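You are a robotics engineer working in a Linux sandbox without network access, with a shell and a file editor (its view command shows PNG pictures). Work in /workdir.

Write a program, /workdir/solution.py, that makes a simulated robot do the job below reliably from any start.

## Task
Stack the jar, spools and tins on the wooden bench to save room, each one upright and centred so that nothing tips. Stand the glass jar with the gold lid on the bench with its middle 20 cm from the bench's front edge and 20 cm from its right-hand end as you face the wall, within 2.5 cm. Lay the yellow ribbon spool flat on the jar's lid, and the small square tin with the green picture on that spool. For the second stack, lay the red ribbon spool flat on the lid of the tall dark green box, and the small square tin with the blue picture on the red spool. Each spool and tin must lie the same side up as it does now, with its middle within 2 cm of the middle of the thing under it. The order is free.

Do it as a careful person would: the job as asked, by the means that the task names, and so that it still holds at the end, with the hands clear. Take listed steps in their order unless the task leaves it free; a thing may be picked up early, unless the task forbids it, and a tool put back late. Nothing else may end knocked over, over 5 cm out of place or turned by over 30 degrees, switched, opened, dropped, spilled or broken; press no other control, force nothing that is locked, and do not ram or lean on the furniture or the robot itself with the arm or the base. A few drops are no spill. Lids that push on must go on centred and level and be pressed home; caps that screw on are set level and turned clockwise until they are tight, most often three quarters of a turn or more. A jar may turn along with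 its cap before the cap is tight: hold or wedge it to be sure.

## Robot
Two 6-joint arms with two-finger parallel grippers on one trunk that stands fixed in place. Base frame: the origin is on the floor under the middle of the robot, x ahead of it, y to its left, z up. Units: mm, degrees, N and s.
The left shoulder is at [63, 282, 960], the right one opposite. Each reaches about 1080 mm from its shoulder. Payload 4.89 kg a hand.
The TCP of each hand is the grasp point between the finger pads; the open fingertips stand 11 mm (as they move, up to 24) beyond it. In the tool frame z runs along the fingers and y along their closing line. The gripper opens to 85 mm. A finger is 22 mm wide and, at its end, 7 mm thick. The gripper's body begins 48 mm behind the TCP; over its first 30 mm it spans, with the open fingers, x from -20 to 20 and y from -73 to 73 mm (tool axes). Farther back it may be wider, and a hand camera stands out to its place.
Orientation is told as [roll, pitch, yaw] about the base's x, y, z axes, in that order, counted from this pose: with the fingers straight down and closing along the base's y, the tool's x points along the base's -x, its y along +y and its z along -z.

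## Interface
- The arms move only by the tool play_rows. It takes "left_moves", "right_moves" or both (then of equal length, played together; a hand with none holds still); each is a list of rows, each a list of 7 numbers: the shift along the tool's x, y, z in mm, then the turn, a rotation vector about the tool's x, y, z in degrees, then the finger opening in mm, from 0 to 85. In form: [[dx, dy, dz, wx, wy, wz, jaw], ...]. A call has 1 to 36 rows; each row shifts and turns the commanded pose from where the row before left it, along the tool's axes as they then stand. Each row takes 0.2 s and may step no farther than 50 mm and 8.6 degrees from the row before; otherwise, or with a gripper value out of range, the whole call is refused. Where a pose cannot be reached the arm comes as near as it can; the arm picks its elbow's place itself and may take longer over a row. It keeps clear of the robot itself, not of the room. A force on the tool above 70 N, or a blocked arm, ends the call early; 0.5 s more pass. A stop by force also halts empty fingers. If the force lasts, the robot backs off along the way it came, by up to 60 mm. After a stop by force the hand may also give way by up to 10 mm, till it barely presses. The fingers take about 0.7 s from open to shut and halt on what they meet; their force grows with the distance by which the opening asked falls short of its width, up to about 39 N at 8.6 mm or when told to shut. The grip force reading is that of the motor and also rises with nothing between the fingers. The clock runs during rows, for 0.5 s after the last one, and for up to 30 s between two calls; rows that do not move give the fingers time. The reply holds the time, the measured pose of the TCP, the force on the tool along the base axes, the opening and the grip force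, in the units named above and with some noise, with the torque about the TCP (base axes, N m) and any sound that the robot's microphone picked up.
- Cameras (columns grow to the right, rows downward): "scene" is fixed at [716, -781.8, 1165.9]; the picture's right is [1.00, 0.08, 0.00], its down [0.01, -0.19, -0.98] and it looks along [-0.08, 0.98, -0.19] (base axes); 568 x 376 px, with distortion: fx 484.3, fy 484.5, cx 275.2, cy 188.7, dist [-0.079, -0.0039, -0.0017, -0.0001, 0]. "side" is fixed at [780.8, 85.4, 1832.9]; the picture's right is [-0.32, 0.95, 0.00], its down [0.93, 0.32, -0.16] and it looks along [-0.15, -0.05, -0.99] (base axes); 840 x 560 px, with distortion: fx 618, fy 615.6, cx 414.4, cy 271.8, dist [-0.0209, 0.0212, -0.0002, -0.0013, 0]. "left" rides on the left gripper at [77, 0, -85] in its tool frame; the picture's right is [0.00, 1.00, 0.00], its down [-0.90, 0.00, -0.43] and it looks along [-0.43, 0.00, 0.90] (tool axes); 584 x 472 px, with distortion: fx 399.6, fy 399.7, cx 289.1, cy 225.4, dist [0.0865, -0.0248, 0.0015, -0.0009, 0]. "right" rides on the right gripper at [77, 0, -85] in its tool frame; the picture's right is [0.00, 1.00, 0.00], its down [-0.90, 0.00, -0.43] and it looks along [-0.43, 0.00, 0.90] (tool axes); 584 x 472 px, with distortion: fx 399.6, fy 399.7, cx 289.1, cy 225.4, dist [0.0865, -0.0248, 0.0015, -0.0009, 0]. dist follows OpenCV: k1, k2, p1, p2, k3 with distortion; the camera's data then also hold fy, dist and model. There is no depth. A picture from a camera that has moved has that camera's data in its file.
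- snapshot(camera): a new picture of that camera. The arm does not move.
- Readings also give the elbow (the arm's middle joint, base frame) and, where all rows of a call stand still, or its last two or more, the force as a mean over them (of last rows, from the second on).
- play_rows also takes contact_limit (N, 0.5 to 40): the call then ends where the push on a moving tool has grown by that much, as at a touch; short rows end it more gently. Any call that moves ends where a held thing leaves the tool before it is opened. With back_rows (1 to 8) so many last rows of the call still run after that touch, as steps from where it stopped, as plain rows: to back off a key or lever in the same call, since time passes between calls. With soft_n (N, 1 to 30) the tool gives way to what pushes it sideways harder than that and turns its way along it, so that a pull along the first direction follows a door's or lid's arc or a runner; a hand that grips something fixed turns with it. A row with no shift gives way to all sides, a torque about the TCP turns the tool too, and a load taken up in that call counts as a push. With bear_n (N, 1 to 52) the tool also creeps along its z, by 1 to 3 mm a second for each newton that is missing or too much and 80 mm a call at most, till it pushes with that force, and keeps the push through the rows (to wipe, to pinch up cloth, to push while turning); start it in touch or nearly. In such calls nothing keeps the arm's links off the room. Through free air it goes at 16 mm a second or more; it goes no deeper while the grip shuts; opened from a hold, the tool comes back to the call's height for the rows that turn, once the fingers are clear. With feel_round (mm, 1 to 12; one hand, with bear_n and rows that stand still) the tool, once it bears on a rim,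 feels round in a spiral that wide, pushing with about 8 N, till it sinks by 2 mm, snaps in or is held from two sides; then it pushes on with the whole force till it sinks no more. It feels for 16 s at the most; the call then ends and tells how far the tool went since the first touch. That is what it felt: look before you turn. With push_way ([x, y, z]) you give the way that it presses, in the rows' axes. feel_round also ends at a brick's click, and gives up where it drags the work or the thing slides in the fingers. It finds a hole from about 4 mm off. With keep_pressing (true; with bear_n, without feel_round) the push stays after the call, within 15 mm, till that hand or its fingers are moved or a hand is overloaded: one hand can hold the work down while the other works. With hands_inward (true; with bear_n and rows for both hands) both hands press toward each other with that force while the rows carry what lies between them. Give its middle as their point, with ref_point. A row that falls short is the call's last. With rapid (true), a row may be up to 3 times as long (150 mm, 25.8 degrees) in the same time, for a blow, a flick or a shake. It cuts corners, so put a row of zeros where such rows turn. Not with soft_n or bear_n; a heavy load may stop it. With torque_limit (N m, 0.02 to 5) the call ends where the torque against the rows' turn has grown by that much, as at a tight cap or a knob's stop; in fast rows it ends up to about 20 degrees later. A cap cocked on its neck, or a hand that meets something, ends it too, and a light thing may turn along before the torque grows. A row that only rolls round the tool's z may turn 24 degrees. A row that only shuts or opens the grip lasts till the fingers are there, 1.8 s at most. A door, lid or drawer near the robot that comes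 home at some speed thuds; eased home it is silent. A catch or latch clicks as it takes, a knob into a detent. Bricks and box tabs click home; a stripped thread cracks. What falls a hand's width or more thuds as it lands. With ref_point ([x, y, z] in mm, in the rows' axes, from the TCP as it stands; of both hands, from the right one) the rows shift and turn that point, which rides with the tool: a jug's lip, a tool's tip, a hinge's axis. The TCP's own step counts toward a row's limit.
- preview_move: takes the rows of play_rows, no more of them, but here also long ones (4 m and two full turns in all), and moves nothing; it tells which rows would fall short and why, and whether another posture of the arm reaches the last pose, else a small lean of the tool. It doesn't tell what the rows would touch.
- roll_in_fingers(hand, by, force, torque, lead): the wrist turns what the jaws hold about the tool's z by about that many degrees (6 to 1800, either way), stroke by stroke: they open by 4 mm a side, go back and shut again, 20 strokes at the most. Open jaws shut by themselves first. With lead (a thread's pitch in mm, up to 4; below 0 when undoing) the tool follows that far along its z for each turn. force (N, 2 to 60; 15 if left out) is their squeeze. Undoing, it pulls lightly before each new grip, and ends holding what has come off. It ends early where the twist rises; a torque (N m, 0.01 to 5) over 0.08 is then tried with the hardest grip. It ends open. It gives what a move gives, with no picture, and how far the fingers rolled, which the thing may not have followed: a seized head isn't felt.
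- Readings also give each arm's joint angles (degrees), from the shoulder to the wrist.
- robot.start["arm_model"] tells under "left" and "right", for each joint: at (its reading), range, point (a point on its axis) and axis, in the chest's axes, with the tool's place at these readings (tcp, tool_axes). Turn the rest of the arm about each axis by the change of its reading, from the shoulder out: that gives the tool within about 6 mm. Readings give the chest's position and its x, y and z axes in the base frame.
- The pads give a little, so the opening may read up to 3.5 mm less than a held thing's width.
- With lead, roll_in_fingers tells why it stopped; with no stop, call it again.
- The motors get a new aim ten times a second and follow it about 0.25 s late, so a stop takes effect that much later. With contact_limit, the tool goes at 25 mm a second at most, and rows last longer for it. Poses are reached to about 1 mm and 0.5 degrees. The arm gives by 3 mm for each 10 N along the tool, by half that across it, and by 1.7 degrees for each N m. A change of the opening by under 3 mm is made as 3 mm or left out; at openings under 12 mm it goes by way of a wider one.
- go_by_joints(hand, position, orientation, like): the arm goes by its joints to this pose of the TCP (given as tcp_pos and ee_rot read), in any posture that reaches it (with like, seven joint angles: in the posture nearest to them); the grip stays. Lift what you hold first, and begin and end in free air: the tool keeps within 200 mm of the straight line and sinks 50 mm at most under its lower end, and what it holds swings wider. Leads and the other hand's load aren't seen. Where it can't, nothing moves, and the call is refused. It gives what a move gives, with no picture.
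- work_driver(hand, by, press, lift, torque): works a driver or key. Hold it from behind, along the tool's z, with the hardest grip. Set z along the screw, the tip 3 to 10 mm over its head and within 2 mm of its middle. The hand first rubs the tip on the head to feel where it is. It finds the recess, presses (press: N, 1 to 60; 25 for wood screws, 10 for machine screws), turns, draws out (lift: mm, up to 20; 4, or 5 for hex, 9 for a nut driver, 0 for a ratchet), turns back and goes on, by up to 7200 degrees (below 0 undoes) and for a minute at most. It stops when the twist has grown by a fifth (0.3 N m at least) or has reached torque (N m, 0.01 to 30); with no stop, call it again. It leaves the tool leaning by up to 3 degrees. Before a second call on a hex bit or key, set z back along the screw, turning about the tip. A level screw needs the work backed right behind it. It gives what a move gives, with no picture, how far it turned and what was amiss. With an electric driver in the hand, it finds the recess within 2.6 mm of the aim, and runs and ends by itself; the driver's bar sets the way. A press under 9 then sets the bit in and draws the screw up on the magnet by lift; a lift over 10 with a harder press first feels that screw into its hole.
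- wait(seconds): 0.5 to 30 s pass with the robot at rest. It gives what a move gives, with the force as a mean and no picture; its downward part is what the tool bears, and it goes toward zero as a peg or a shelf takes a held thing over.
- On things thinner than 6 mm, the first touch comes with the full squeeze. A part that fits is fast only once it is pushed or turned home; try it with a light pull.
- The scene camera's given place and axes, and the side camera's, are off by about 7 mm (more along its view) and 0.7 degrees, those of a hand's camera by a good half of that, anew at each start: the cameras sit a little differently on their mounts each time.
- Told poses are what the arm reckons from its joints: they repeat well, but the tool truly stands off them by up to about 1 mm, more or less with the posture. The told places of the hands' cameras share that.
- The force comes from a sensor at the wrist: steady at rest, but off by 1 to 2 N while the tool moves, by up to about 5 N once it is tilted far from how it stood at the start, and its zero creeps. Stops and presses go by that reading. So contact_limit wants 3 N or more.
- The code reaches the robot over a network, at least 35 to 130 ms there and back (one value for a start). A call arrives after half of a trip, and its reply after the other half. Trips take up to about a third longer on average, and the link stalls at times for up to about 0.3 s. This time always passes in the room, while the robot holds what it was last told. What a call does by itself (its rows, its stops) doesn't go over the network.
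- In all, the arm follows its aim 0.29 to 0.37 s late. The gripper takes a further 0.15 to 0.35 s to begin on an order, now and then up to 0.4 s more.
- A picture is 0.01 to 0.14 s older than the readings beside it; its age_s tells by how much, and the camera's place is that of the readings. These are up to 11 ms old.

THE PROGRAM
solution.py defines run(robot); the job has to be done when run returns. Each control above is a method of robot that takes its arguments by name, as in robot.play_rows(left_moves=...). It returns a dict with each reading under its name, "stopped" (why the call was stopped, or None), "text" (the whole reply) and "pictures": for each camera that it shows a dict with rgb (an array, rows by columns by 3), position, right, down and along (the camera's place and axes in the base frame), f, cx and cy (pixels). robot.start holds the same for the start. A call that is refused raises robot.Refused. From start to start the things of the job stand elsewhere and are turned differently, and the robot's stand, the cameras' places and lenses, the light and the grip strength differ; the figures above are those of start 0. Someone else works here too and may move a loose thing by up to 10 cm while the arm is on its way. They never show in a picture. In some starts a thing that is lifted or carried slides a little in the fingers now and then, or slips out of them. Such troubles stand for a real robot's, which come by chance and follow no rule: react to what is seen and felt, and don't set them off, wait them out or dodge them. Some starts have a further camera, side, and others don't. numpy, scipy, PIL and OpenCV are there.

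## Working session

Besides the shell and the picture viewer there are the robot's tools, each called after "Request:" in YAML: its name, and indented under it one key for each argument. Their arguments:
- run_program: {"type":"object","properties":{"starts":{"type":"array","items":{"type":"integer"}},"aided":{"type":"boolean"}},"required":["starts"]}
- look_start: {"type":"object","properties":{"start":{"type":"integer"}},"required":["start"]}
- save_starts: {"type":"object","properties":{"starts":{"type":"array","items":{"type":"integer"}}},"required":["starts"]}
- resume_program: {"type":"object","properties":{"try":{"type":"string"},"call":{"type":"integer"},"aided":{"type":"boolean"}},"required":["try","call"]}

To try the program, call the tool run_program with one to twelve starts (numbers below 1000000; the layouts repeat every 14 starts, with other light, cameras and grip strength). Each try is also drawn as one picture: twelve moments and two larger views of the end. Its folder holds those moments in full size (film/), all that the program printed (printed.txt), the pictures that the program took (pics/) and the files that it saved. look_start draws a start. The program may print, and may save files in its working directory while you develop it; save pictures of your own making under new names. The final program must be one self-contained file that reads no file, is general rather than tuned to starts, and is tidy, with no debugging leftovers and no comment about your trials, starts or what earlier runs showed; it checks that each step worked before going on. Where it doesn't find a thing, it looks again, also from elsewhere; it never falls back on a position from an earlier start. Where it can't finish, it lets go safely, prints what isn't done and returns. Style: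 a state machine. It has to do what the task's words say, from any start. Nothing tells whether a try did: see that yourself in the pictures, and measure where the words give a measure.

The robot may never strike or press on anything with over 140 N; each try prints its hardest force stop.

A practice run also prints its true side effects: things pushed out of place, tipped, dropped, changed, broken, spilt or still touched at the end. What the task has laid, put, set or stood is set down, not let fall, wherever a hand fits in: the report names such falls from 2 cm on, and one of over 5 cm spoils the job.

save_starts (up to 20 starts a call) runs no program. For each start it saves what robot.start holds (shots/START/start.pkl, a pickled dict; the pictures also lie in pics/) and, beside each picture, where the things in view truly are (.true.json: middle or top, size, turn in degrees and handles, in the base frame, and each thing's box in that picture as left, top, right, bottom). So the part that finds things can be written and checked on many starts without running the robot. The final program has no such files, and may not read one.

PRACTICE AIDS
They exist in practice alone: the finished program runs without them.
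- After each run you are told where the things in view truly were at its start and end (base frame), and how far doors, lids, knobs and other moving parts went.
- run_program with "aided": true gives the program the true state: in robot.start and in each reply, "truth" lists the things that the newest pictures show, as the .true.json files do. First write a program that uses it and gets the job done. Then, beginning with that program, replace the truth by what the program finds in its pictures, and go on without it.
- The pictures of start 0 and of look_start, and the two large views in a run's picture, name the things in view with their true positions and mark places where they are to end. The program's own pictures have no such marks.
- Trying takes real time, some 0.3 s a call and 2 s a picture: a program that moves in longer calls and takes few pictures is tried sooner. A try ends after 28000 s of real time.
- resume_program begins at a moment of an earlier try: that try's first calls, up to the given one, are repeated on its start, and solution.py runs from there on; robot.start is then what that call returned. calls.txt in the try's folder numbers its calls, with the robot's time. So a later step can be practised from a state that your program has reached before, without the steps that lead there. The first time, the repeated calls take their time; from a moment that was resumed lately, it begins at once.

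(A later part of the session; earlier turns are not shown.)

View /workdir/view/side_a.png

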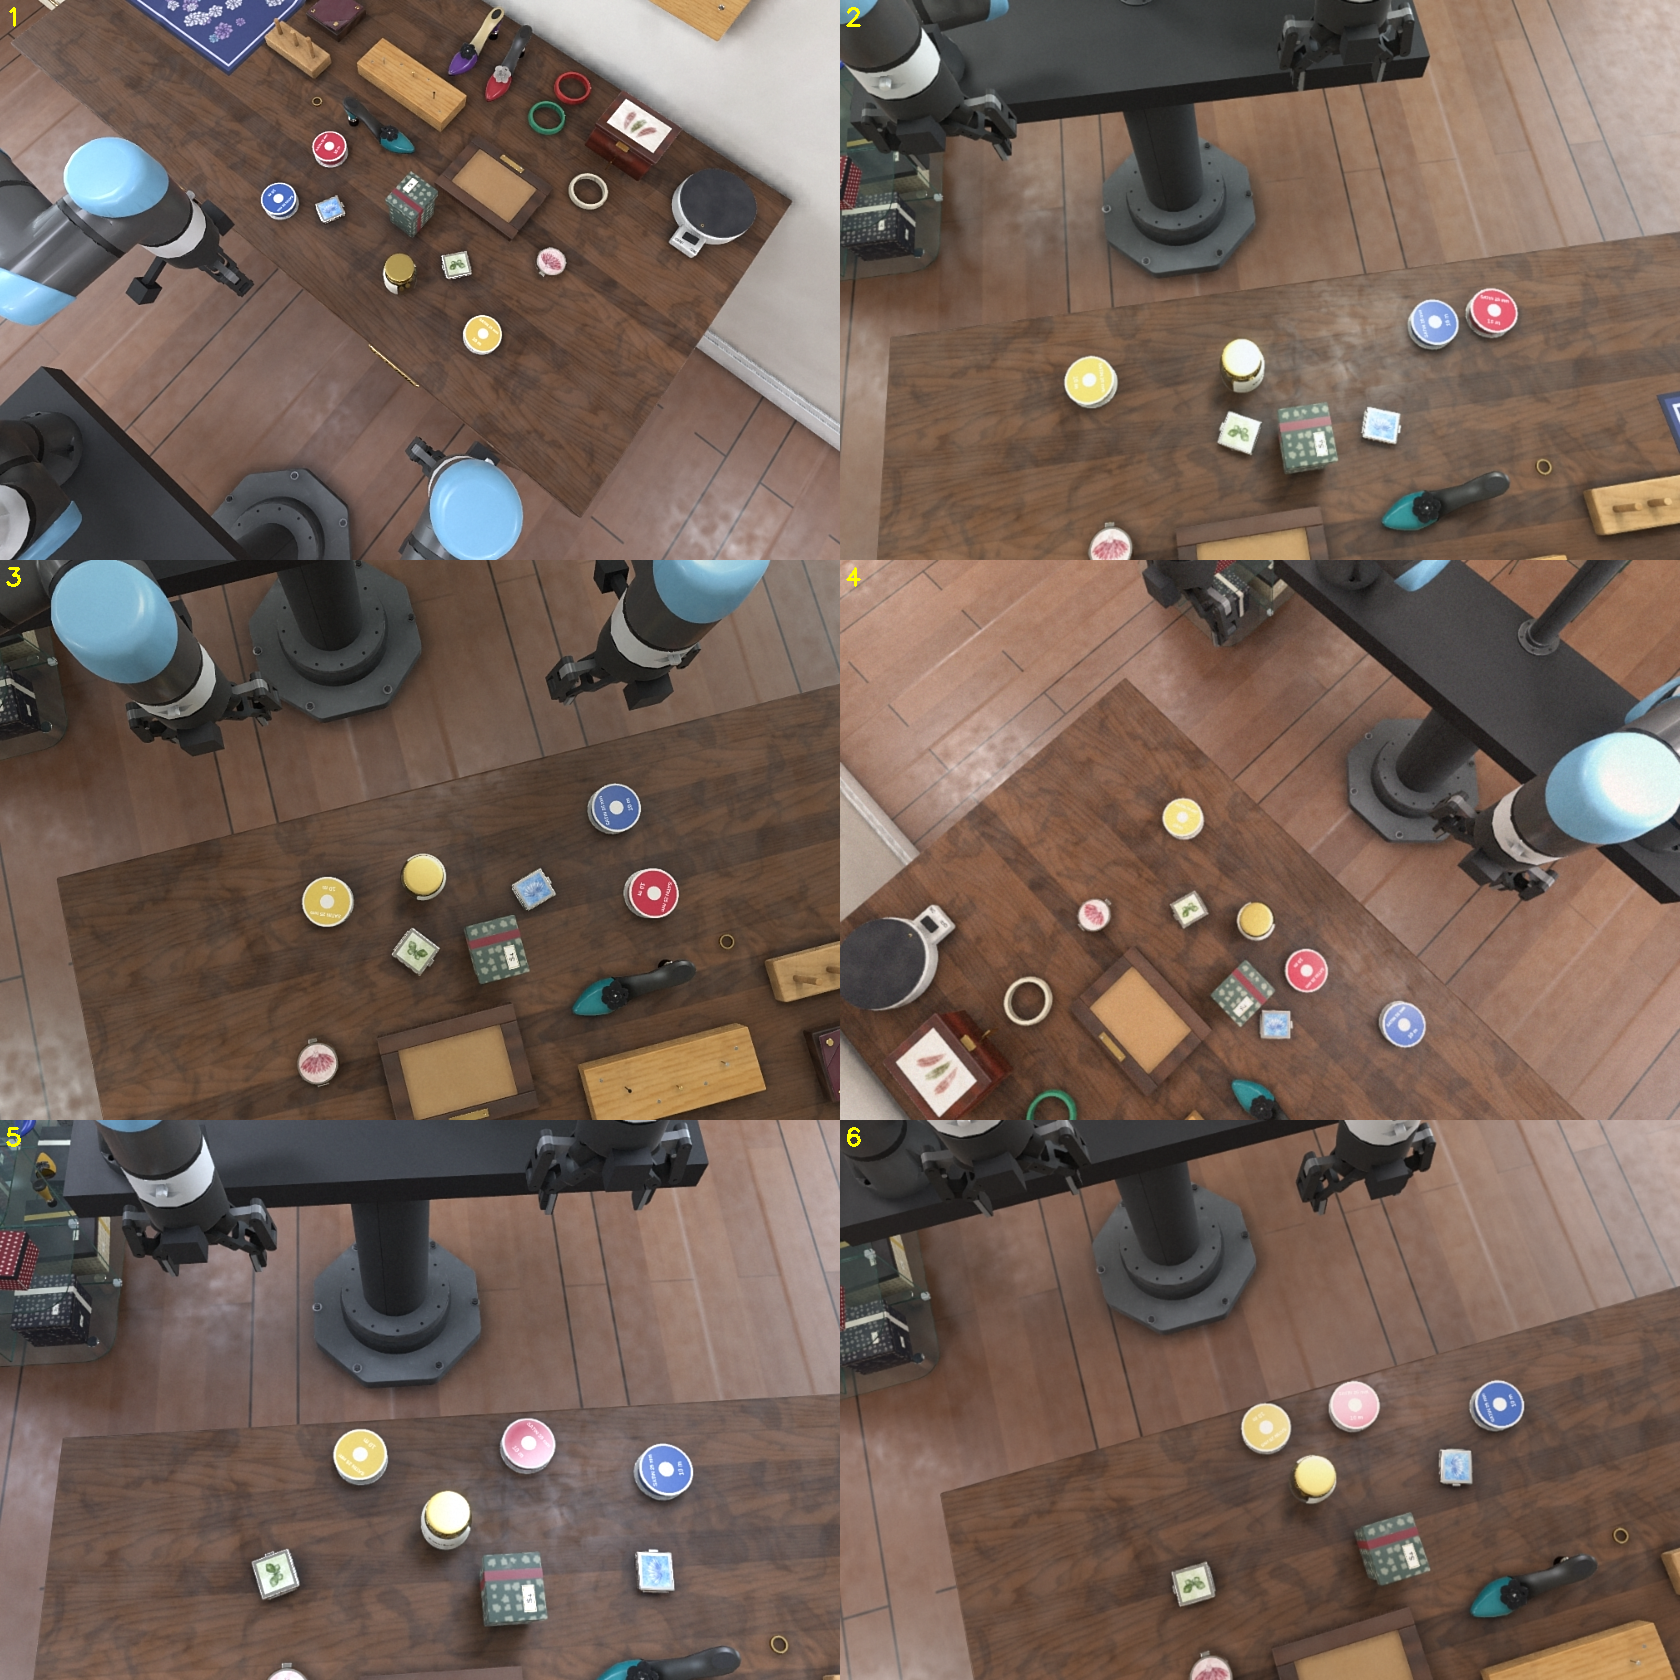

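View /workdir/view/scene_a.png

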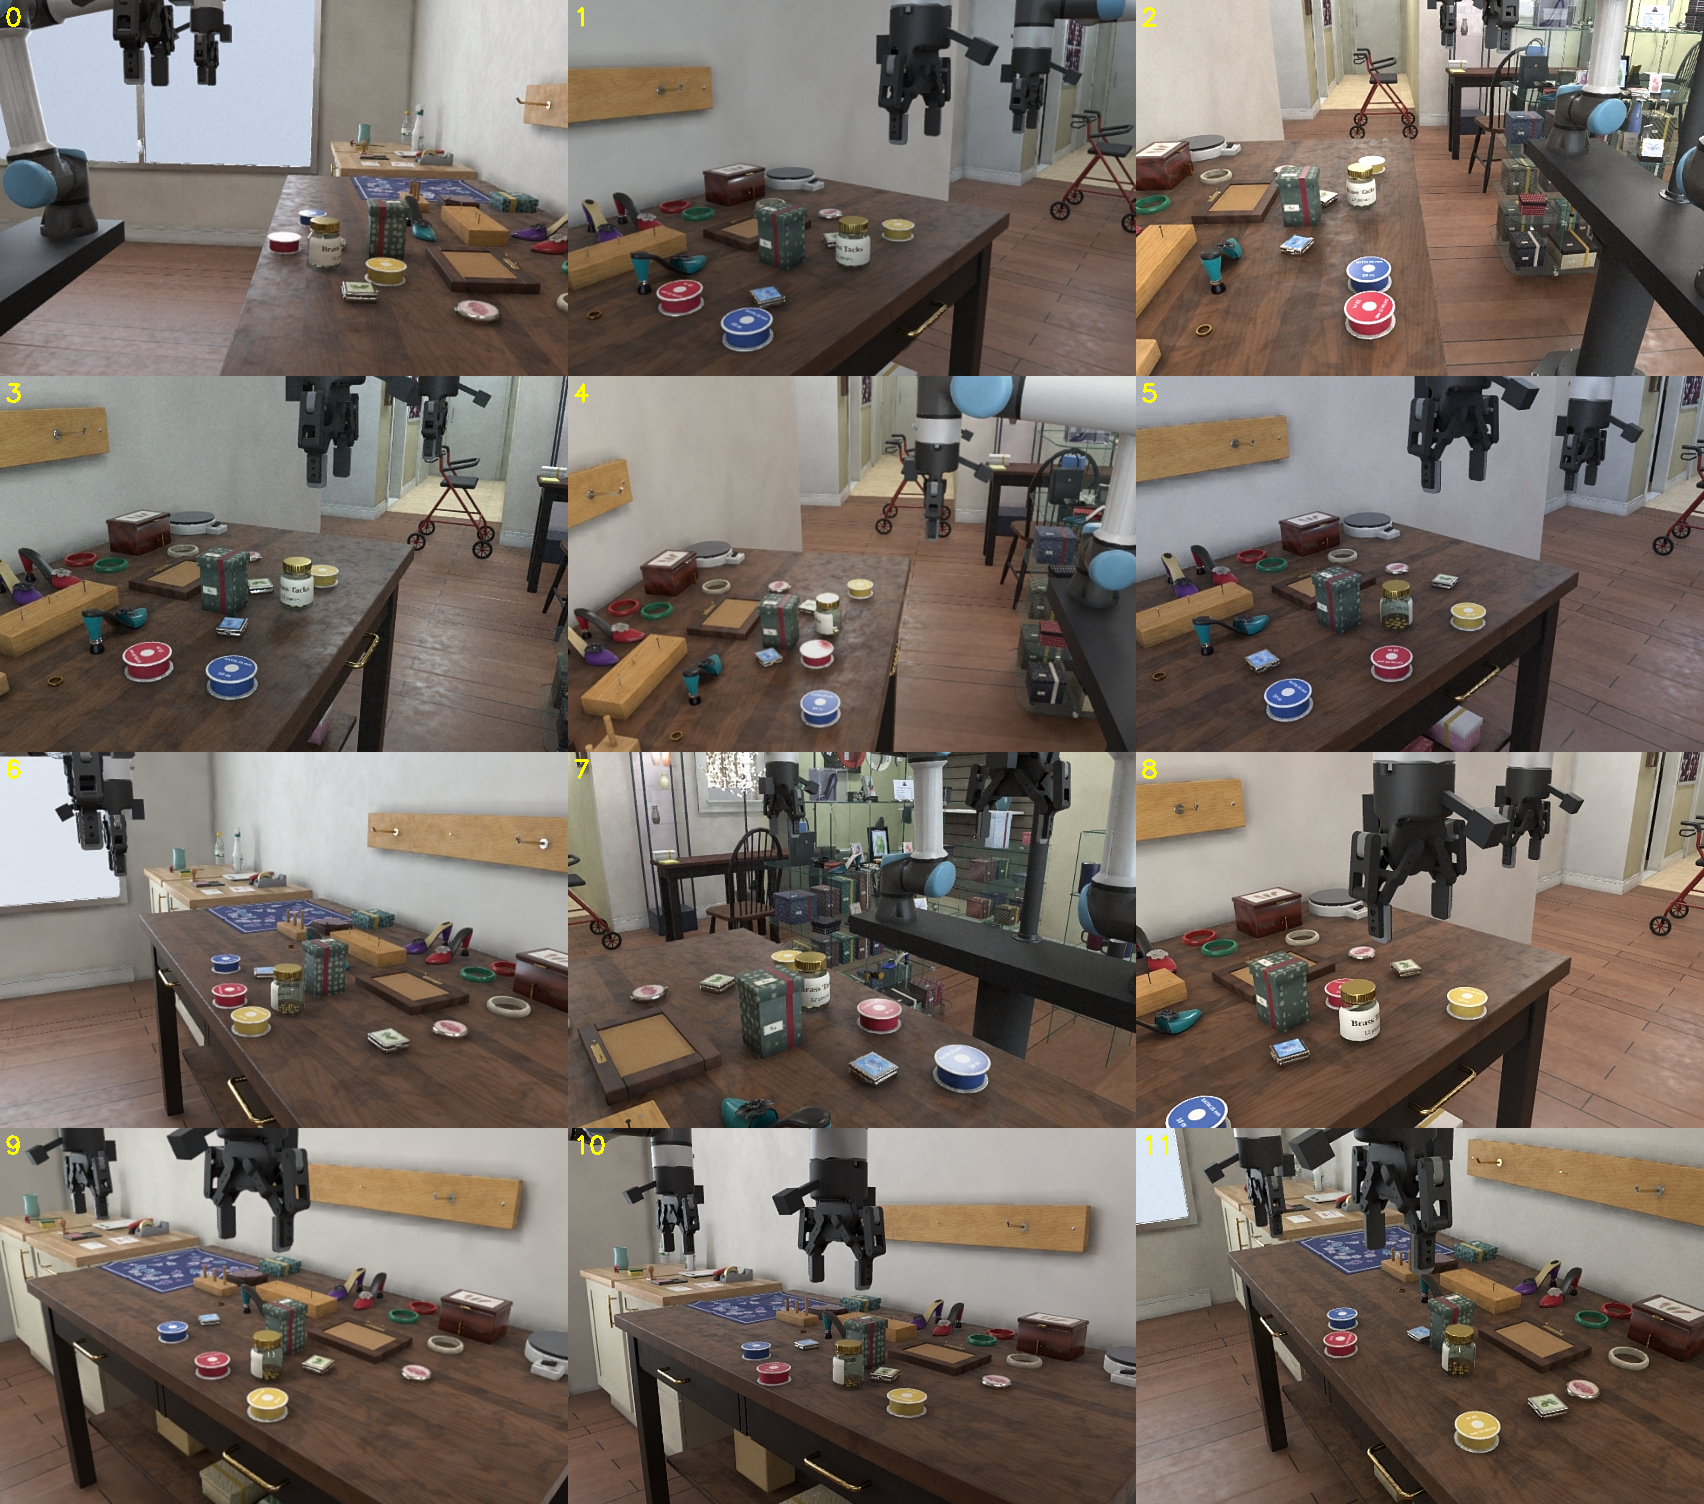

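View /workdir/view/left_a.png

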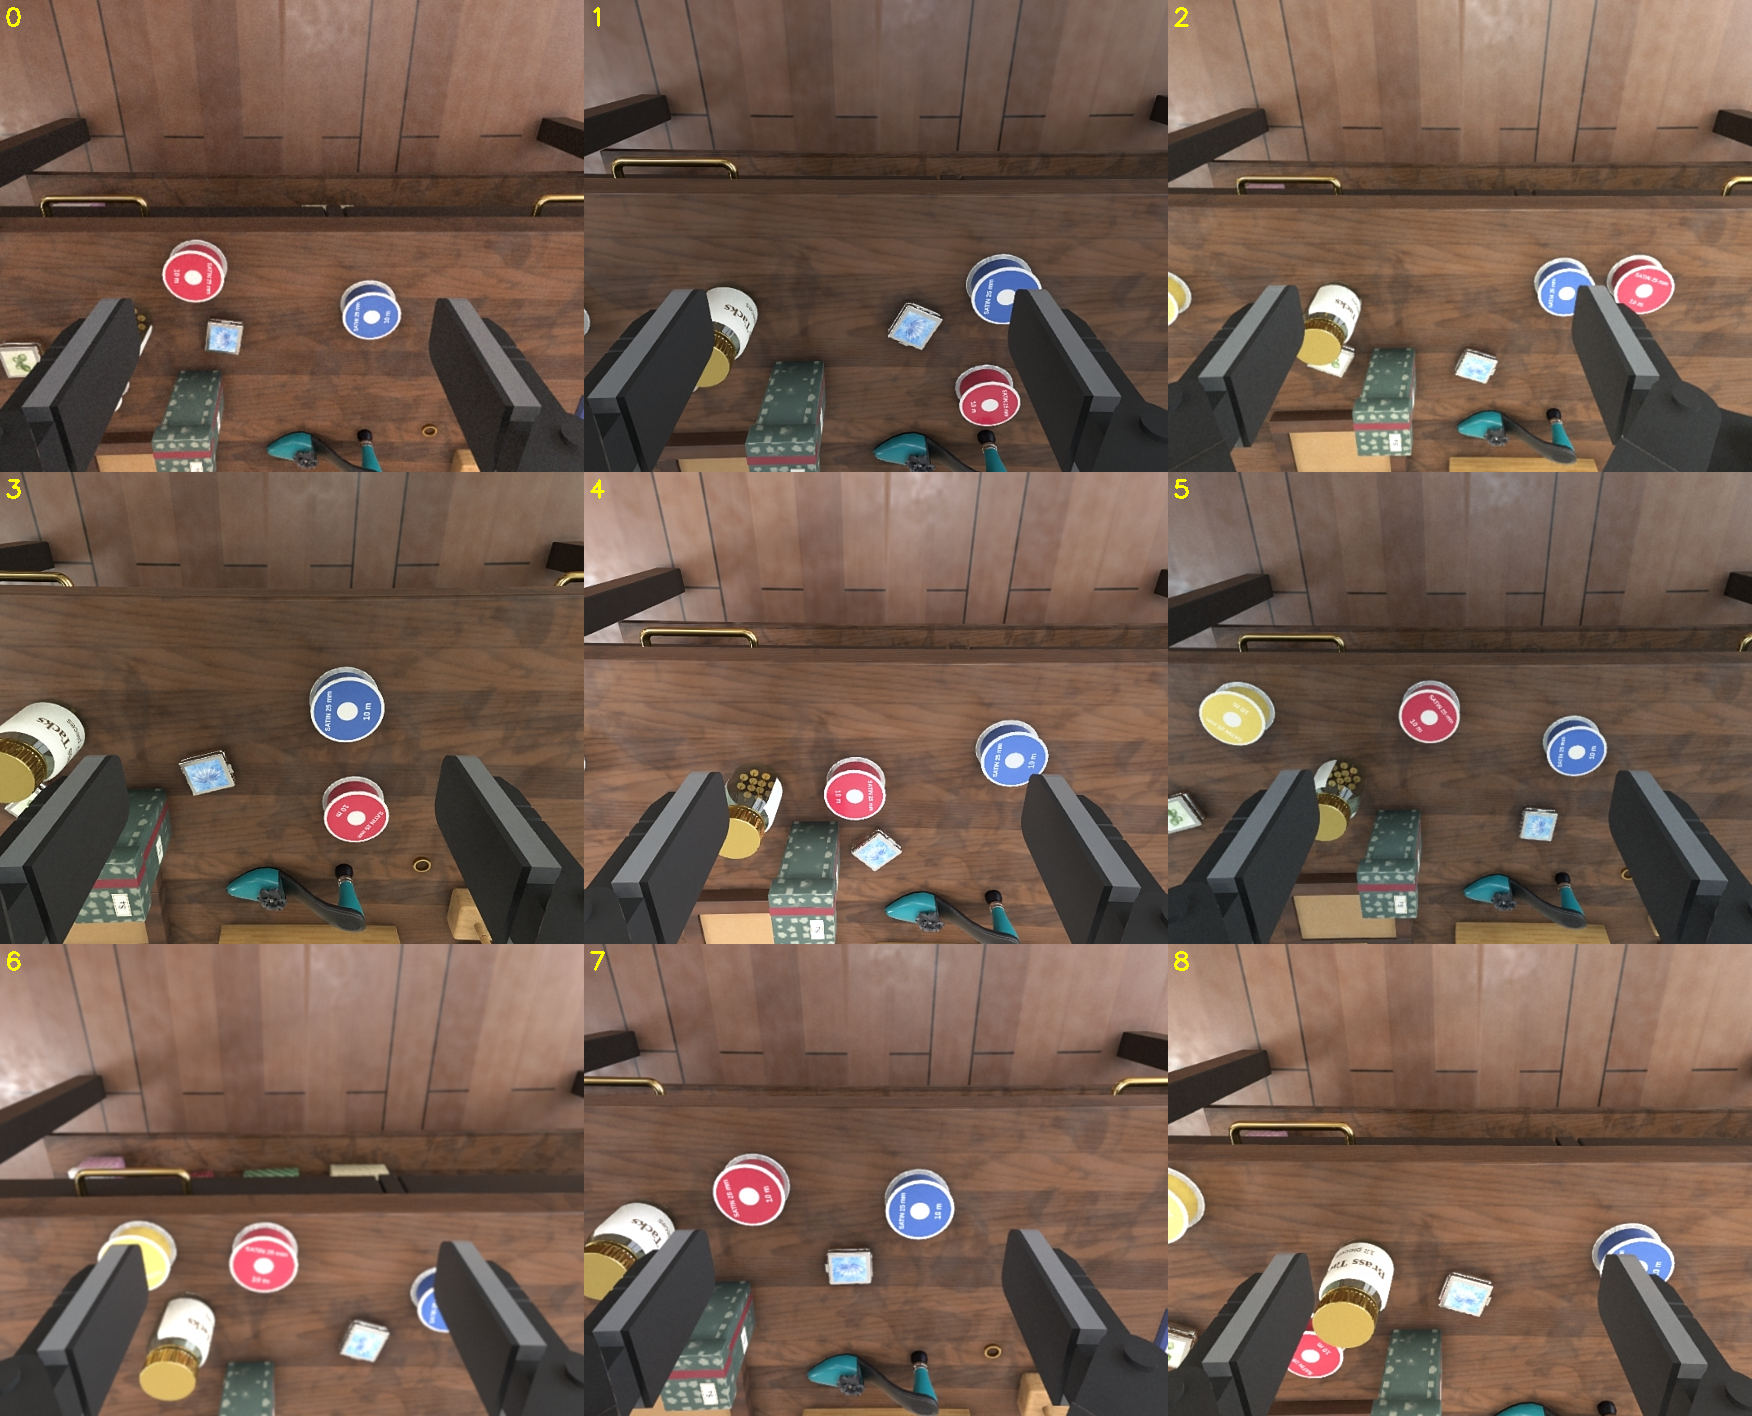

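```bash
cd /workdir; cat > solution.py <<'E'
import numpy as np, pickle, time
from scipy.spatial.transform import Rotation as Rot
R0=np.diag([-1.,1,-1])
def run(robot):
    st={'r':robot.start}; shots=[]
    def pose(h):
        r=st['r']; return np.array(r[h+'_tcp_pos'],float), Rot.from_euler('xyz',r[h+'_ee_rot'],degrees=True).as_matrix()@R0
    def orient(yaw,tilt):
        return Rot.from_euler('z',yaw,degrees=True).as_matrix()@Rot.from_euler('y',-tilt,degrees=True).as_matrix()@R0
    def move(h,p,R,jaw=85,step=40,**kw):
        p0,Ra=pose(h); p=np.array(p,float)
        w=Rot.from_matrix(Ra.T@R).as_rotvec()
        n=int(max(1,np.ceil(np.linalg.norm(p-p0)/step),np.ceil(np.degrees(np.linalg.norm(w))/8)))
        rows=[]
        for i in range(n):
            Ri=Ra@Rot.from_rotvec(w*i/n).as_matrix()
            rows.append([*map(float,Ri.T@(p-p0)/n),*map(float,np.degrees(w)/n),jaw])
        t=time.time()
        r=robot.play_rows(**{h+'_moves':rows},**kw); st['r']=r
        q,Rq=pose(h)
        print(h,'move',p.round(1),'err',(q-p).round(1),np.degrees(Rot.from_matrix(Rq@R.T).as_rotvec()).round(2),r['stopped'],list(r.get('pictures',{})),'t',r['time_s'],'real',round(time.time()-t,1),r[h+'_joint angles'],r[h+'_force'])
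        return r
    def snap(c,tag):
        t=time.time()
        r=robot.snapshot(camera=c)
        shots.append((tag,c,{k:v for k,v in r.items() if k!='arm_model'}))
        print('snap',c,tag,r.get('time_s'),round(time.time()-t,1))
        return r
    print([a for a in dir(robot) if not a.startswith('_')])
    print(robot.start.keys())
    r=move('left',[690,300,1200],orient(0,0)); print(r['text']); print(r.keys())
    r=snap('left','s1'); print(r['text']); print(r.keys()); print(r.get('truth'))
    move('right',[690,-250,1200],orient(0,0)); snap('right','s1')
    move('right',[690,-50,1200],orient(0,0)); snap('right','s2')
    move('right',[690,-250,1200],orient(40,0)); snap('right','s3')
    move('left',[690,130,1200],orient(0,0)); snap('left','s2')
    move('left',[766,210,960],orient(-9,0)); snap('left','tin')
    move('left',[766,210,910],orient(-9,0)); snap('left','tin')
    move('left',[766,210,1050],orient(-9,0))
    move('left',[870,170,1060],orient(-15,15)); snap('left','box')
    move('left',[662,183,960],orient(0,0)); snap('left','spool')
    move('left',[600,350,1150],orient(0,0))
    move('right',[798,-55,960],orient(1,0)); snap('right','tin')
    move('right',[743,86,1020],orient(30,10)); snap('right','jar'); snap('scene','jar')
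    move('right',[743,86,1020],orient(30,10),jaw=0); snap('right','jar')
    print(robot.preview_move(right_moves=[[-200,0,0,0,0,0,85]])['text'])
    pickle.dump(shots,open('shots.pkl','wb'))
E
```

```text
(no output)
```

Request:
run_program:
  starts: [0]
  aided: true

```text
start 0: the program ran to its end; ended at 30 s after 28 calls; force stops 0; side effects: none; picture: runs/002_start0/film.png
truly, at the start (base frame, mm): tack jar middle [743.0, 86.0, 894.0], turned 61.0 degrees; ribbon spool middle [852.0, 32.0, 864.0], turned -177.0 degrees; pill box middle [798.0, -55.0, 855.0], turned 1.0 degrees; ribbon spool middle [662.0, 183.0, 864.0], turned -6.0 degrees; candle box lid middle [870.0, 170.0, 949.0], turned 180.0 degrees; pill box middle [766.0, 210.0, 855.0], turned 171.0 degrees; ribbon spool middle [720.0, 400.0, 864.0], turned 180.0 degrees; lid middle [743.0, 86.0, 934.0], turned 61.0 degrees
truly, at the end (base frame, mm): tack jar middle [743.0, 86.0, 894.0], turned 61.0 degrees; ribbon spool middle [852.0, 32.0, 864.0], turned -177.0 degrees; pill box middle [798.0, -55.0, 855.0], turned 1.0 degrees; ribbon spool middle [662.0, 183.0, 864.0], turned -6.0 degrees; candle box lid middle [870.0, 170.0, 949.0], turned 180.0 degrees; pill box middle [766.0, 210.0, 855.0], turned 171.0 degrees; lid middle [743.0, 86.0, 934.0], turned 61.0 degrees; spare tack middle [736.0, 86.0, 861.0], turned -79.0 degrees; spare tack middle [742.0, 78.0, 861.0], turned -48.0 degrees; spare tack middle [727.0, 95.0, 861.0], turned 95.0 degrees; spare tack middle [725.0, 81.0, 861.0], turned 126.0 degrees; spare tack middle [738.0, 103.0, 861.0], turned 64.0 degrees; spare tack middle [734.0, 69.0, 861.0], turned 157.0 degrees; spare tack middle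 [752.0, 102.0, 861.0], turned 33.0 degrees; spare tack middle [748.0, 68.0, 861.0], turned -172.0 degrees; candle box middle [870.0, 170.0, 902.0], turned 180.0 degrees
truly, parts that move: blue pill box lid turns from 0 (shut) to 115 (open) degrees: -0 at the start, -0 to -0 on the way, -0 at the end; green pill box lid turns from 0 (shut) to 115 (open) degrees: -0 at the start, -0 to -0 on the way, -0 at the end; hanger plate slides from 0 (shut) to 8 (open) mm: -0 at the start, -0 to -0 on the way, -0 at the end; black nail slides from 0 (shut) to 21 (open) mm: 0 at the start, 0 to 0 on the way, 0 at the end; steel frame pin slides from 0 (shut) to 8 (open) mm: 0 at the start, 0 to 0 on the way, 0 at the end; pink mirror compact lid turns from 0 (shut) to 115 (open) degrees: -0 at the start, -0 to -0 on the way, -0 at the end
.0, 86.0, 861.0], 'size': [9.0, 9.0, 15.0], 'yaw': -79.0, 'tilt': 0, 'foot_top_z': [854.0, 869.0]}]
right move [ 690. -250. 1200.] err [0.2 0.1 0.1] [ 0.   0.1 -0.1] None [] t 3.9 real 1.8 [3.2, 21.7, 0.0, 55.5, 77.0, 90.0, 3.3] [-0.5, 0.3, -0.1]
snap right s1 None 0.9
right move [ 690.  -50. 1200.] err [ 0.2 -0.3  0.5] [ 0.   0.  -0.1] None [] t 6.7 real 1.8 [19.8, 36.4, 0.0, 32.7, 69.0, 90.0, 19.9] [0.0, 0.3, 0.2]
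snap right s2 None 1.1
right move [ 690. -250. 1200.] err [-0.1  1.  -0.3] [ 0.14 -0.01  0.2 ] None [] t 9.7 real 2.0 [3.3, 21.6, 0.0, 55.7, 77.3, 89.9, -37.0] [0.3, 0.3, 0.3]
snap right s3 None 1.0
left move [ 690.  130. 1200.] err [ 0.2 -0.1 -0.8] [0.2 0.  0. ] None [] t 11.6 real 2.1 [13.6, 28.8, 0.0, 45.1, 73.8, 90.2, 13.6] [-0.4, 0.6, 0.1]
snap left s2 None 1.0
left move [766. 210. 960.] err [ 0.2 -1.   1.1] [0.  0.  0.1] None [] t 13.9 real 2.5 [6.2, 35.5, 0.0, 69.8, 105.3, 90.0, -2.7] [0.2, 0.3, 0.2]
snap left tin None 0.9
left move [766. 210. 910.] err [-0.6 -0.1 -0.8] [0.  0.  0.1] None [] t 15.2 real 0.9 [6.1, 37.7, 0.0, 74.1, 111.8, 90.0, -2.7] [-0.3, 0.1, 0.1]
snap left tin None 0.9
left move [ 766.  210. 1050.] err [0.3 0.3 0.3] [-0.08  0.11 -0.4 ] None [] t 16.9 real 1.7 [6.0, 33.3, 0.0, 60.0, 93.2, 89.9, -3.3] [-0.6, -0.1, -0.6]
left move [ 870.  170. 1060.] err [-0.2  0.5 -0.1] [-0.16  0.15 -0.05] None [] t 18.2 real 1.9 [7.4, 42.1, 0.0, 48.9, 105.7, 87.9, -7.3] [-0.1, -0.4, -0.4]
snap left box None 1.1
left move [662. 183. 960.] err [ 0.9 -0.3 -0.5] [ 0.  -0.6  0.4] None [] t 20.3 real 1.9 [9.6, 23.5, 0.0, 88.9, 113.0, 90.1, 9.9] [0.1, 0.2, -0.4]
snap left spool None 0.9
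left move [ 600.  350. 1150.] err [ 0.9 -0.5  1. ] [ 0.1  0.2 -0.2] None [] t 22.7 real 2.2 [-6.7, 5.1, 0.0, 83.4, 88.3, 90.1, -7.0] [-0.4, -0.4, -0.2]
right move [798. -55. 960.] err [ 0.3 -1.8 -0.8] [-0.1  0.1  0. ] None [] t 26.2 real 3.2 [16.9, 49.3, 0.0, 45.9, 95.1, 90.1, 15.9] [0.3, 0.1, 0.3]
snap right tin None 0.9
right move [ 743.   86. 1020.] err [-0.2 -0.1 -0.2] [ 0. -0.  0.] None [] t 28.1 real 1.8 [27.3, 46.2, 0.0, 45.8, 101.9, 89.6, -2.6] [0.4, 0.3, -0.5]
snap right jar None 1.3
snap scene jar None 0.7
right move [ 743.   86. 1020.] err [-0.3 -0.3  0.3] [ 0.09  0.05 -0.08] None [] t 30.1 real 2.0 [27.3, 46.1, 0.0, 45.8, 102.0, 89.5, -2.6] [0.2, 0.0, -0.3]
snap right jar None 1.0
right hand would fall short: row 1 (row 1: joint 3 at its end (1 is at the shoulder); short by 134.0 mm and 0.0 degrees; no clear posture reaches the last pose from here)
```

```bash
cd /workdir; ls runs/002_start0 runs/002_start0/pics | head -70; cut -c1-400 runs/002_start0/printed.txt | head -60; cat runs/002_start0/calls.txt | cut -c1-200 | head -8
python3 - <<'E'
import pickle,cv2,numpy as np
S=pickle.load(open('runs/002_start0/shots.pkl','rb'))
ims=[]
for tag,c,r in S:
    if c=='scene': continue
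    im=cv2.cvtColor(np.ascontiguousarray(r['pictures'][c]['rgb']),cv2.COLOR_RGB2BGR); cv2.putText(im,c+tag,(5,25),0,0.8,(0,255,255),2); ims.append(im)
print(len(ims))
cv2.imwrite('view/a.png',np.vstack([np.hstack(ims[i:i+3]) for i in range(0,12,3)]))
E
```

```text
runs/002_start0:
calls.txt
film
film.png
pics
printed.txt
shots.pkl
solution.py

runs/002_start0/pics:
000_left.json
000_left.png
000_right.json
000_right.png
000_scene.json
000_scene.png
000_side.json
000_side.png
002_left.json
002_left.png
004_right.json
004_right.png
007_right.json
007_right.png
009_right.json
009_right.png
011_left.json
011_left.png
014_left.json
014_left.png
016_left.json
016_left.png
020_left.json
020_left.png
022_left.json
022_left.png
026_right.json
026_right.png
029_right.json
029_right.png
030_scene.json
030_scene.png
032_right.json
032_right.png
['Refused', 'start']
dict_keys(['stopped', 'text', 'time_s', 'left_tcp_pos', 'left_ee_rot', 'left_force', 'left_moment', 'left_finger_gap', 'left_finger_force', 'left_joint angles', 'left_elbow', 'right_tcp_pos', 'right_ee_rot', 'right_force', 'right_moment', 'right_finger_gap', 'right_finger_force', 'right_joint angles', 'right_elbow', 'chest position', 'chest axes', 'truth', 'pictures', 'arm_model'])
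left move [ 690.  300. 1200.] err [-0.5 -0.6 -0.1] [ 0.1  0.1 -0. ] None [] t 2.0 real 1.5 [-1.2, 19.8, 0.0, 58.1, 77.8, 90.1, -1.2] [-0.4, 0.0, -0.2]
time_s: 2.0
left_tcp_pos: [689.5, 299.4, 1199.9]
left_ee_rot: [0.1, 0.1, 0.0]
left_force: [-0.4, 0.0, -0.2]
left_moment: [-0.01, -0.07, 0.01]
left_finger_gap: 85.3
left_finger_force: 0.0
left_joint angles: [-1.2, 19.8, 0.0, 58.1, 77.8, 90.1, -1.2]
left_elbow: [204.0, 415.9, 1360.0]
right_tcp_pos: [516.6, -218.0, 1189.1]
right_ee_rot: [0.0, 0.0, -0.1]
right_force: [-0.1, 0.0, 0.1]
right_moment: [0.0, -0.02, 0.0]
right_finger_gap: 85.3
right_finger_force: 0.0
right_joint angles: [8.3, -1.1, 0.0, 84.3, 83.2, 90.0, 8.4]
right_elbow: [51.0, -414.0, 1385.0]
left joints allow a turn about the tool's z of: [170.0, -170.0]
chest position: [0.0, -0.3, 960.1]
chest axes: [[1.0, -0.0001, 0.0], [0.0001, 1.0, 0.0001], [0.0, -0.0001, 1.0]]
dict_keys(['stopped', 'text', 'time_s', 'left_tcp_pos', 'left_ee_rot', 'left_force', 'left_moment', 'left_finger_gap', 'left_finger_force', 'left_joint angles', 'left_elbow', 'right_tcp_pos', 'right_ee_rot', 'right_force', 'right_moment', 'right_finger_gap', 'right_finger_force', 'right_joint angles', 'right_elbow', "left joints allow a turn about the tool's z of", 'chest position', 'chest axes', 
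snap left s1 None 1.2
taken
dict_keys(['stopped', 'text', 'taken', 'truth', 'pictures'])
[{'name': 'tack jar', 'centre': [743.0, 86.0, 894.0], 'size': [64.0, 64.0, 88.0], 'yaw': 61.0, 'tilt': 0, 'foot_top_z': [850.0, 938.0]}, {'name': 'wrapping bench', 'top': [1015.0, 370.0, 850.0], 'size': [780.0, 1580.0], 'yaw': 180.0}, {'name': 'ribbon spool', 'centre': [852.0, 32.0, 864.0], 'size': [72.0, 72.0, 28.0], 'yaw': -177.0, 'tilt': 0, 'foot_top_z': [850.0, 878.0]}, {'name': 'pill box', 'c
right move [ 690. -250. 1200.] err [0.2 0.1 0.1] [ 0.   0.1 -0.1] None [] t 3.9 real 1.8 [3.2, 21.7, 0.0, 55.5, 77.0, 90.0, 3.3] [-0.5, 0.3, -0.1]
snap right s1 None 0.9
right move [ 690.  -50. 1200.] err [ 0.2 -0.3  0.5] [ 0.   0.  -0.1] None [] t 6.7 real 1.8 [19.8, 36.4, 0.0, 32.7, 69.0, 90.0, 19.9] [0.0, 0.3, 0.2]
snap right s2 None 1.1
right move [ 690. -250. 1200.] err [-0.1  1.  -0.3] [ 0.14 -0.01  0.2 ] None [] t 9.7 real 2.0 [3.3, 21.6, 0.0, 55.7, 77.3, 89.9, -37.0] [0.3, 0.3, 0.3]
snap right s3 None 1.0
left move [ 690.  130. 1200.] err [ 0.2 -0.1 -0.8] [0.2 0.  0. ] None [] t 11.6 real 2.1 [13.6, 28.8, 0.0, 45.1, 73.8, 90.2, 13.6] [-0.4, 0.6, 0.1]
snap left s2 None 1.0
left move [766. 210. 960.] err [ 0.2 -1.   1.1] [0.  0.  0.1] None [] t 13.9 real 2.5 [6.2, 35.5, 0.0, 69.8, 105.3, 90.0, -2.7] [0.2, 0.3, 0.2]
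snap left tin None 0.9
left move [766. 210. 910.] err [-0.6 -0.1 -0.8] [0.  0.  0.1] None [] t 15.2 real 0.9 [6.1, 37.7, 0.0, 74.1, 111.8, 90.0, -2.7] [-0.3, 0.1, 0.1]
snap left tin None 0.9
left move [ 766.  210. 1050.] err [0.3 0.3 0.3] [-0.08  0.11 -0.4 ] None [] t 16.9 real 1.7 [6.0, 33.3, 0.0, 60.0, 93.2, 89.9, -3.3] [-0.6, -0.1, -0.6]
left move [ 870.  170. 1060.] err [-0.2  0.5 -0.1] [-0.16  0.15 -0.05] None [] t 18.2 real 1.9 [7.4, 42.1, 0.0, 48.9, 105.7, 87.9, -7.3] [-0.1, -0.4, -0.4]
snap left box None 1.1
left move [662. 183. 960.] err [ 0.9 -0.3 -0.5] [ 0.  -0.6  0.4] None [] t 20.3 real 1.9 [9.6, 23.5, 0.0, 88.9, 113.0, 90.1, 9.9] [0.1, 0.2, -0.4]
snap left spool None 0.9
left move [ 600.  350. 1150.] err [ 0.9 -0.5  1. ] [ 0.1  0.2 -0.2] None [] t 22.7 real 2.2 [-6.7, 5.1, 0.0, 83.4, 88.3, 90.1, -7.0] [-0.4, -0.4, -0.2]
right move [798. -55. 960.] err [ 0.3 -1.8 -0.8] [-0.1  0.1  0. ] None [] t 26.2 real 3.2 [16.9, 49.3, 0.0, 45.9, 95.1, 90.1, 15.9] [0.3, 0.1, 0.3]
snap right tin None 0.9
right move [ 743.   86. 1020.] err [-0.2 -0.1 -0.2] [ 0. -0.  0.] None [] t 28.1 real 1.8 [27.3, 46.2, 0.0, 45.8, 101.9, 89.6, -2.6] [0.4, 0.3, -0.5]
snap right jar None 1.3
snap scene jar None 0.7
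right move [ 743.   86. 1020.] err [-0.3 -0.3  0.3] [ 0.09  0.05 -0.08] None [] t 30.1 real 2.0 [27.3, 46.1, 0.0, 45.8, 102.0, 89.5, -2.6] [0.2, 0.0, -0.3]
snap right jar None 1.0
right hand would fall short: row 1 (row 1: joint 3 at its end (1 is at the shoulder); short by 134.0 mm and 0.0 degrees; no clear posture reaches the last pose from here)
1 2.0 s play_rows
2 2.1 s snapshot
3 3.9 s play_rows
4 4.0 s snapshot
5 6.7 s play_rows
6 6.8 s snapshot
7 9.7 s play_rows
8 9.8 s snapshot
12
```

View /workdir/view/a.png

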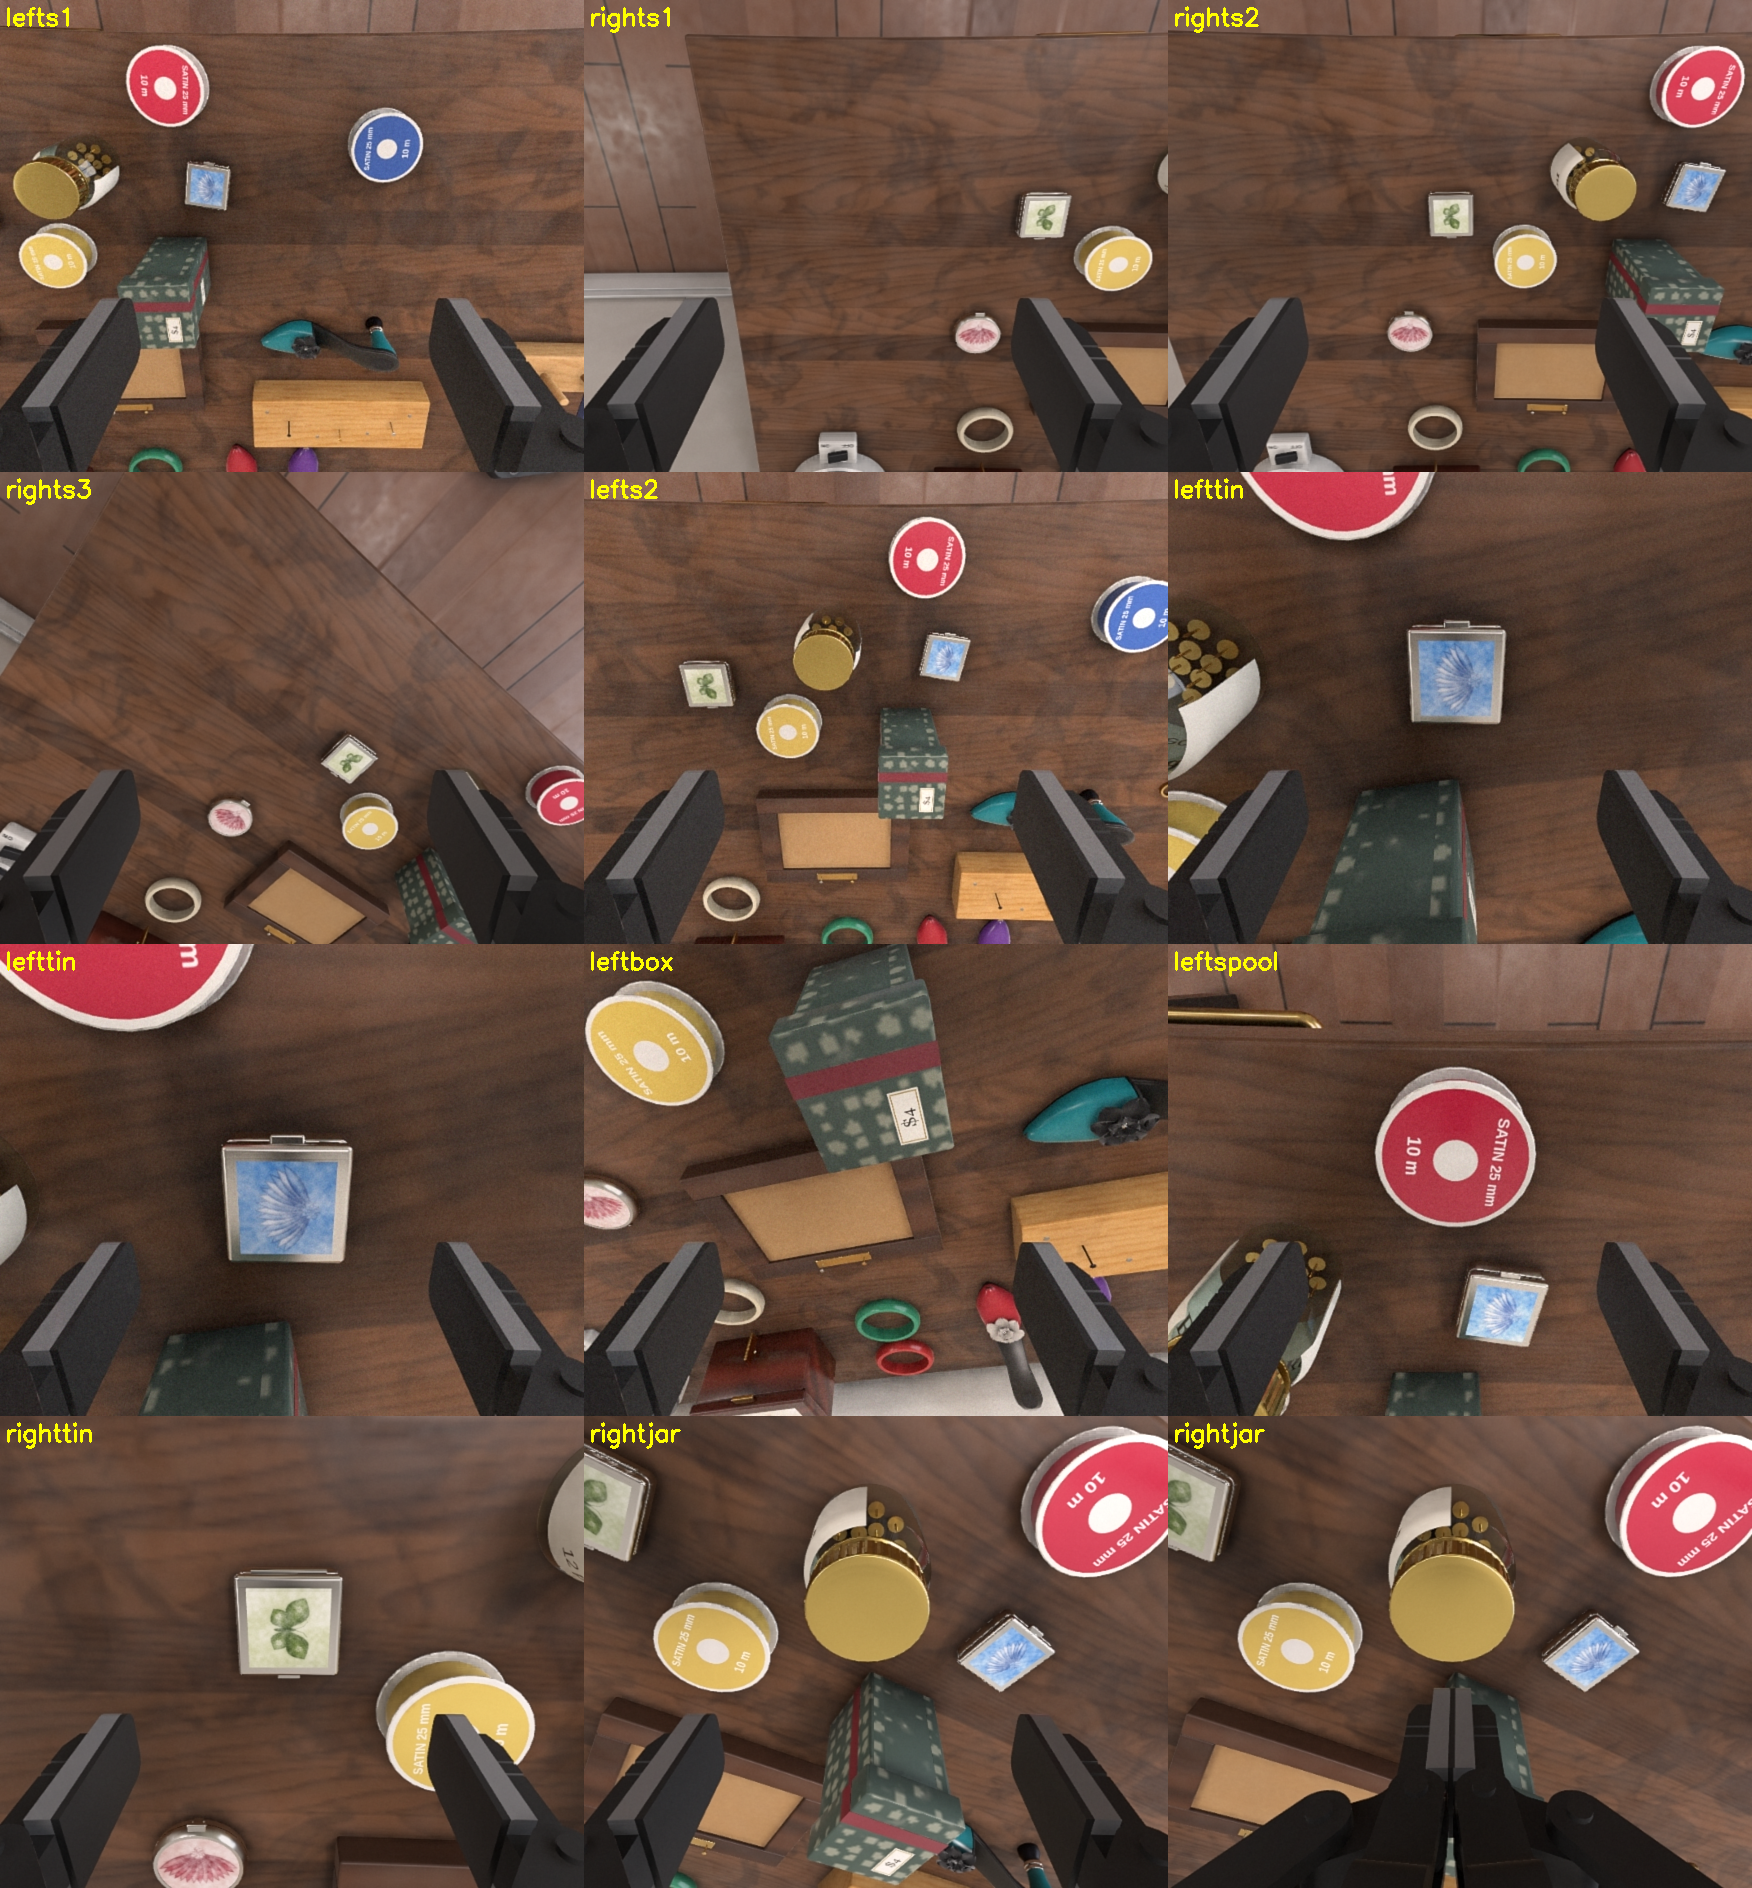

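```bash
cd /workdir; python3 - <<'E'
s=open('solution.py').read()
head=s[:s.index("    print([a for a in dir")]
open('head_explore.txt','w').write(head)
body='''
    def show(tag,r,h):
        st['r']=r
        print('  ',tag,r['time_s'],r[h+'_tcp_pos'],r[h+'_ee_rot'],r[h+'_force'],r[h+'_moment'],r[h+'_finger_gap'],r[h+'_finger_force'],r['stopped'],[k for k in r if 'sound' in k or 'mean' in k])
    def rows(h,rw,**kw):
        r=robot.play_rows(**{h+'_moves':rw},**kw); show('rows',r,h); return r
    move('left',[560,150,1100],orient(0,0))
    show('wait',robot.wait(seconds=1),'left'); rows('left',[[0,0,0,0,0,0,85]]); rows('left',[[0,0,0,0,0,0,85]]*3)
    rows('left',[[1,0,0,0,0,0,85]]);rows('left',[[1,0,0,0,0,0,85]]);rows('left',[[0,0,1,0,0,0,85]]);rows('left',[[0,0,1,0,0,0,85]])
    move('right',[560,-130,1200],orient(90,0))
    move('right',[560,-130,1200],orient(90,60)); snap('right','hand')
    move('left',[560,150,1100],orient(90,0)); snap('right','hand')
    move('left',[560,150,1100],orient(90,0),jaw=62); snap('right','hand')
    move('left',[560,150,1100],orient(-90,0),jaw=50); snap('right','hand')
    move('right',[560,-250,1200],orient(0,0))
    move('left',[662,183,950],orient(0,0))
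    move('left',[662,183,871],orient(0,0),step=10,contact_limit=8); snap('left','pre')
    rows('left',[[0,0,0,0,0,0,0]]); snap('left','held')
    move('left',[662,183,1000],orient(0,0),jaw=0); snap('left','held')
    show('wait',robot.wait(seconds=1),'left')
    move('left',[662,183,877],orient(0,0),jaw=0)
    r=rows('left',[[0,0,1,0,0,0,0]]*14,contact_limit=3); print(r['text'])
    show('wait',robot.wait(seconds=1),'left')
    rows('left',[[0,0,0,0,0,0,85]])
    move('left',[662,183,950],orient(0,0))
    move('left',[766,210,950],orient(-9,0),jaw=66)
    move('left',[766,210,874],orient(-9,0),jaw=66,step=10,contact_limit=8); snap('left','pre')
    r=rows('left',[[0,0,1,0,0,0,66]]*14,contact_limit=3)
    move('left',[766,210,874],orient(-9,0),jaw=66)
    rows('left',[[0,0,0,0,0,0,0]]); snap('left','held')
    move('left',[766,210,1000],orient(-9,0),jaw=0); snap('left','held')
    move('left',[766,210,880],orient(-9,0),jaw=0)
    r=rows('left',[[0,0,1,0,0,0,0]]*14,contact_limit=3)
    rows('left',[[0,0,0,0,0,0,66]])
    move('left',[766,210,1050],orient(-9,0))
    move('left',[743,86,1050],orient(0,0))
    move('left',[743,86,903],orient(0,0),step=10,contact_limit=8)
    rows('left',[[0,0,0,0,0,0,0]]); snap('left','held')
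    move('left',[743,86,950],orient(0,0),jaw=0); snap('left','held')
    show('wait',robot.wait(seconds=1),'left')
    move('left',[743,86,908],orient(0,0),jaw=0)
    r=rows('left',[[0,0,1,0,0,0,0]]*14,contact_limit=3)
    rows('left',[[0,0,0,0,0,0,85]])
    move('left',[743,86,1050],orient(0,0))
    pickle.dump(shots,open('shots.pkl','wb'))
'''
open('solution.py','w').write(head+body)
E
```

```text
(no output)
```

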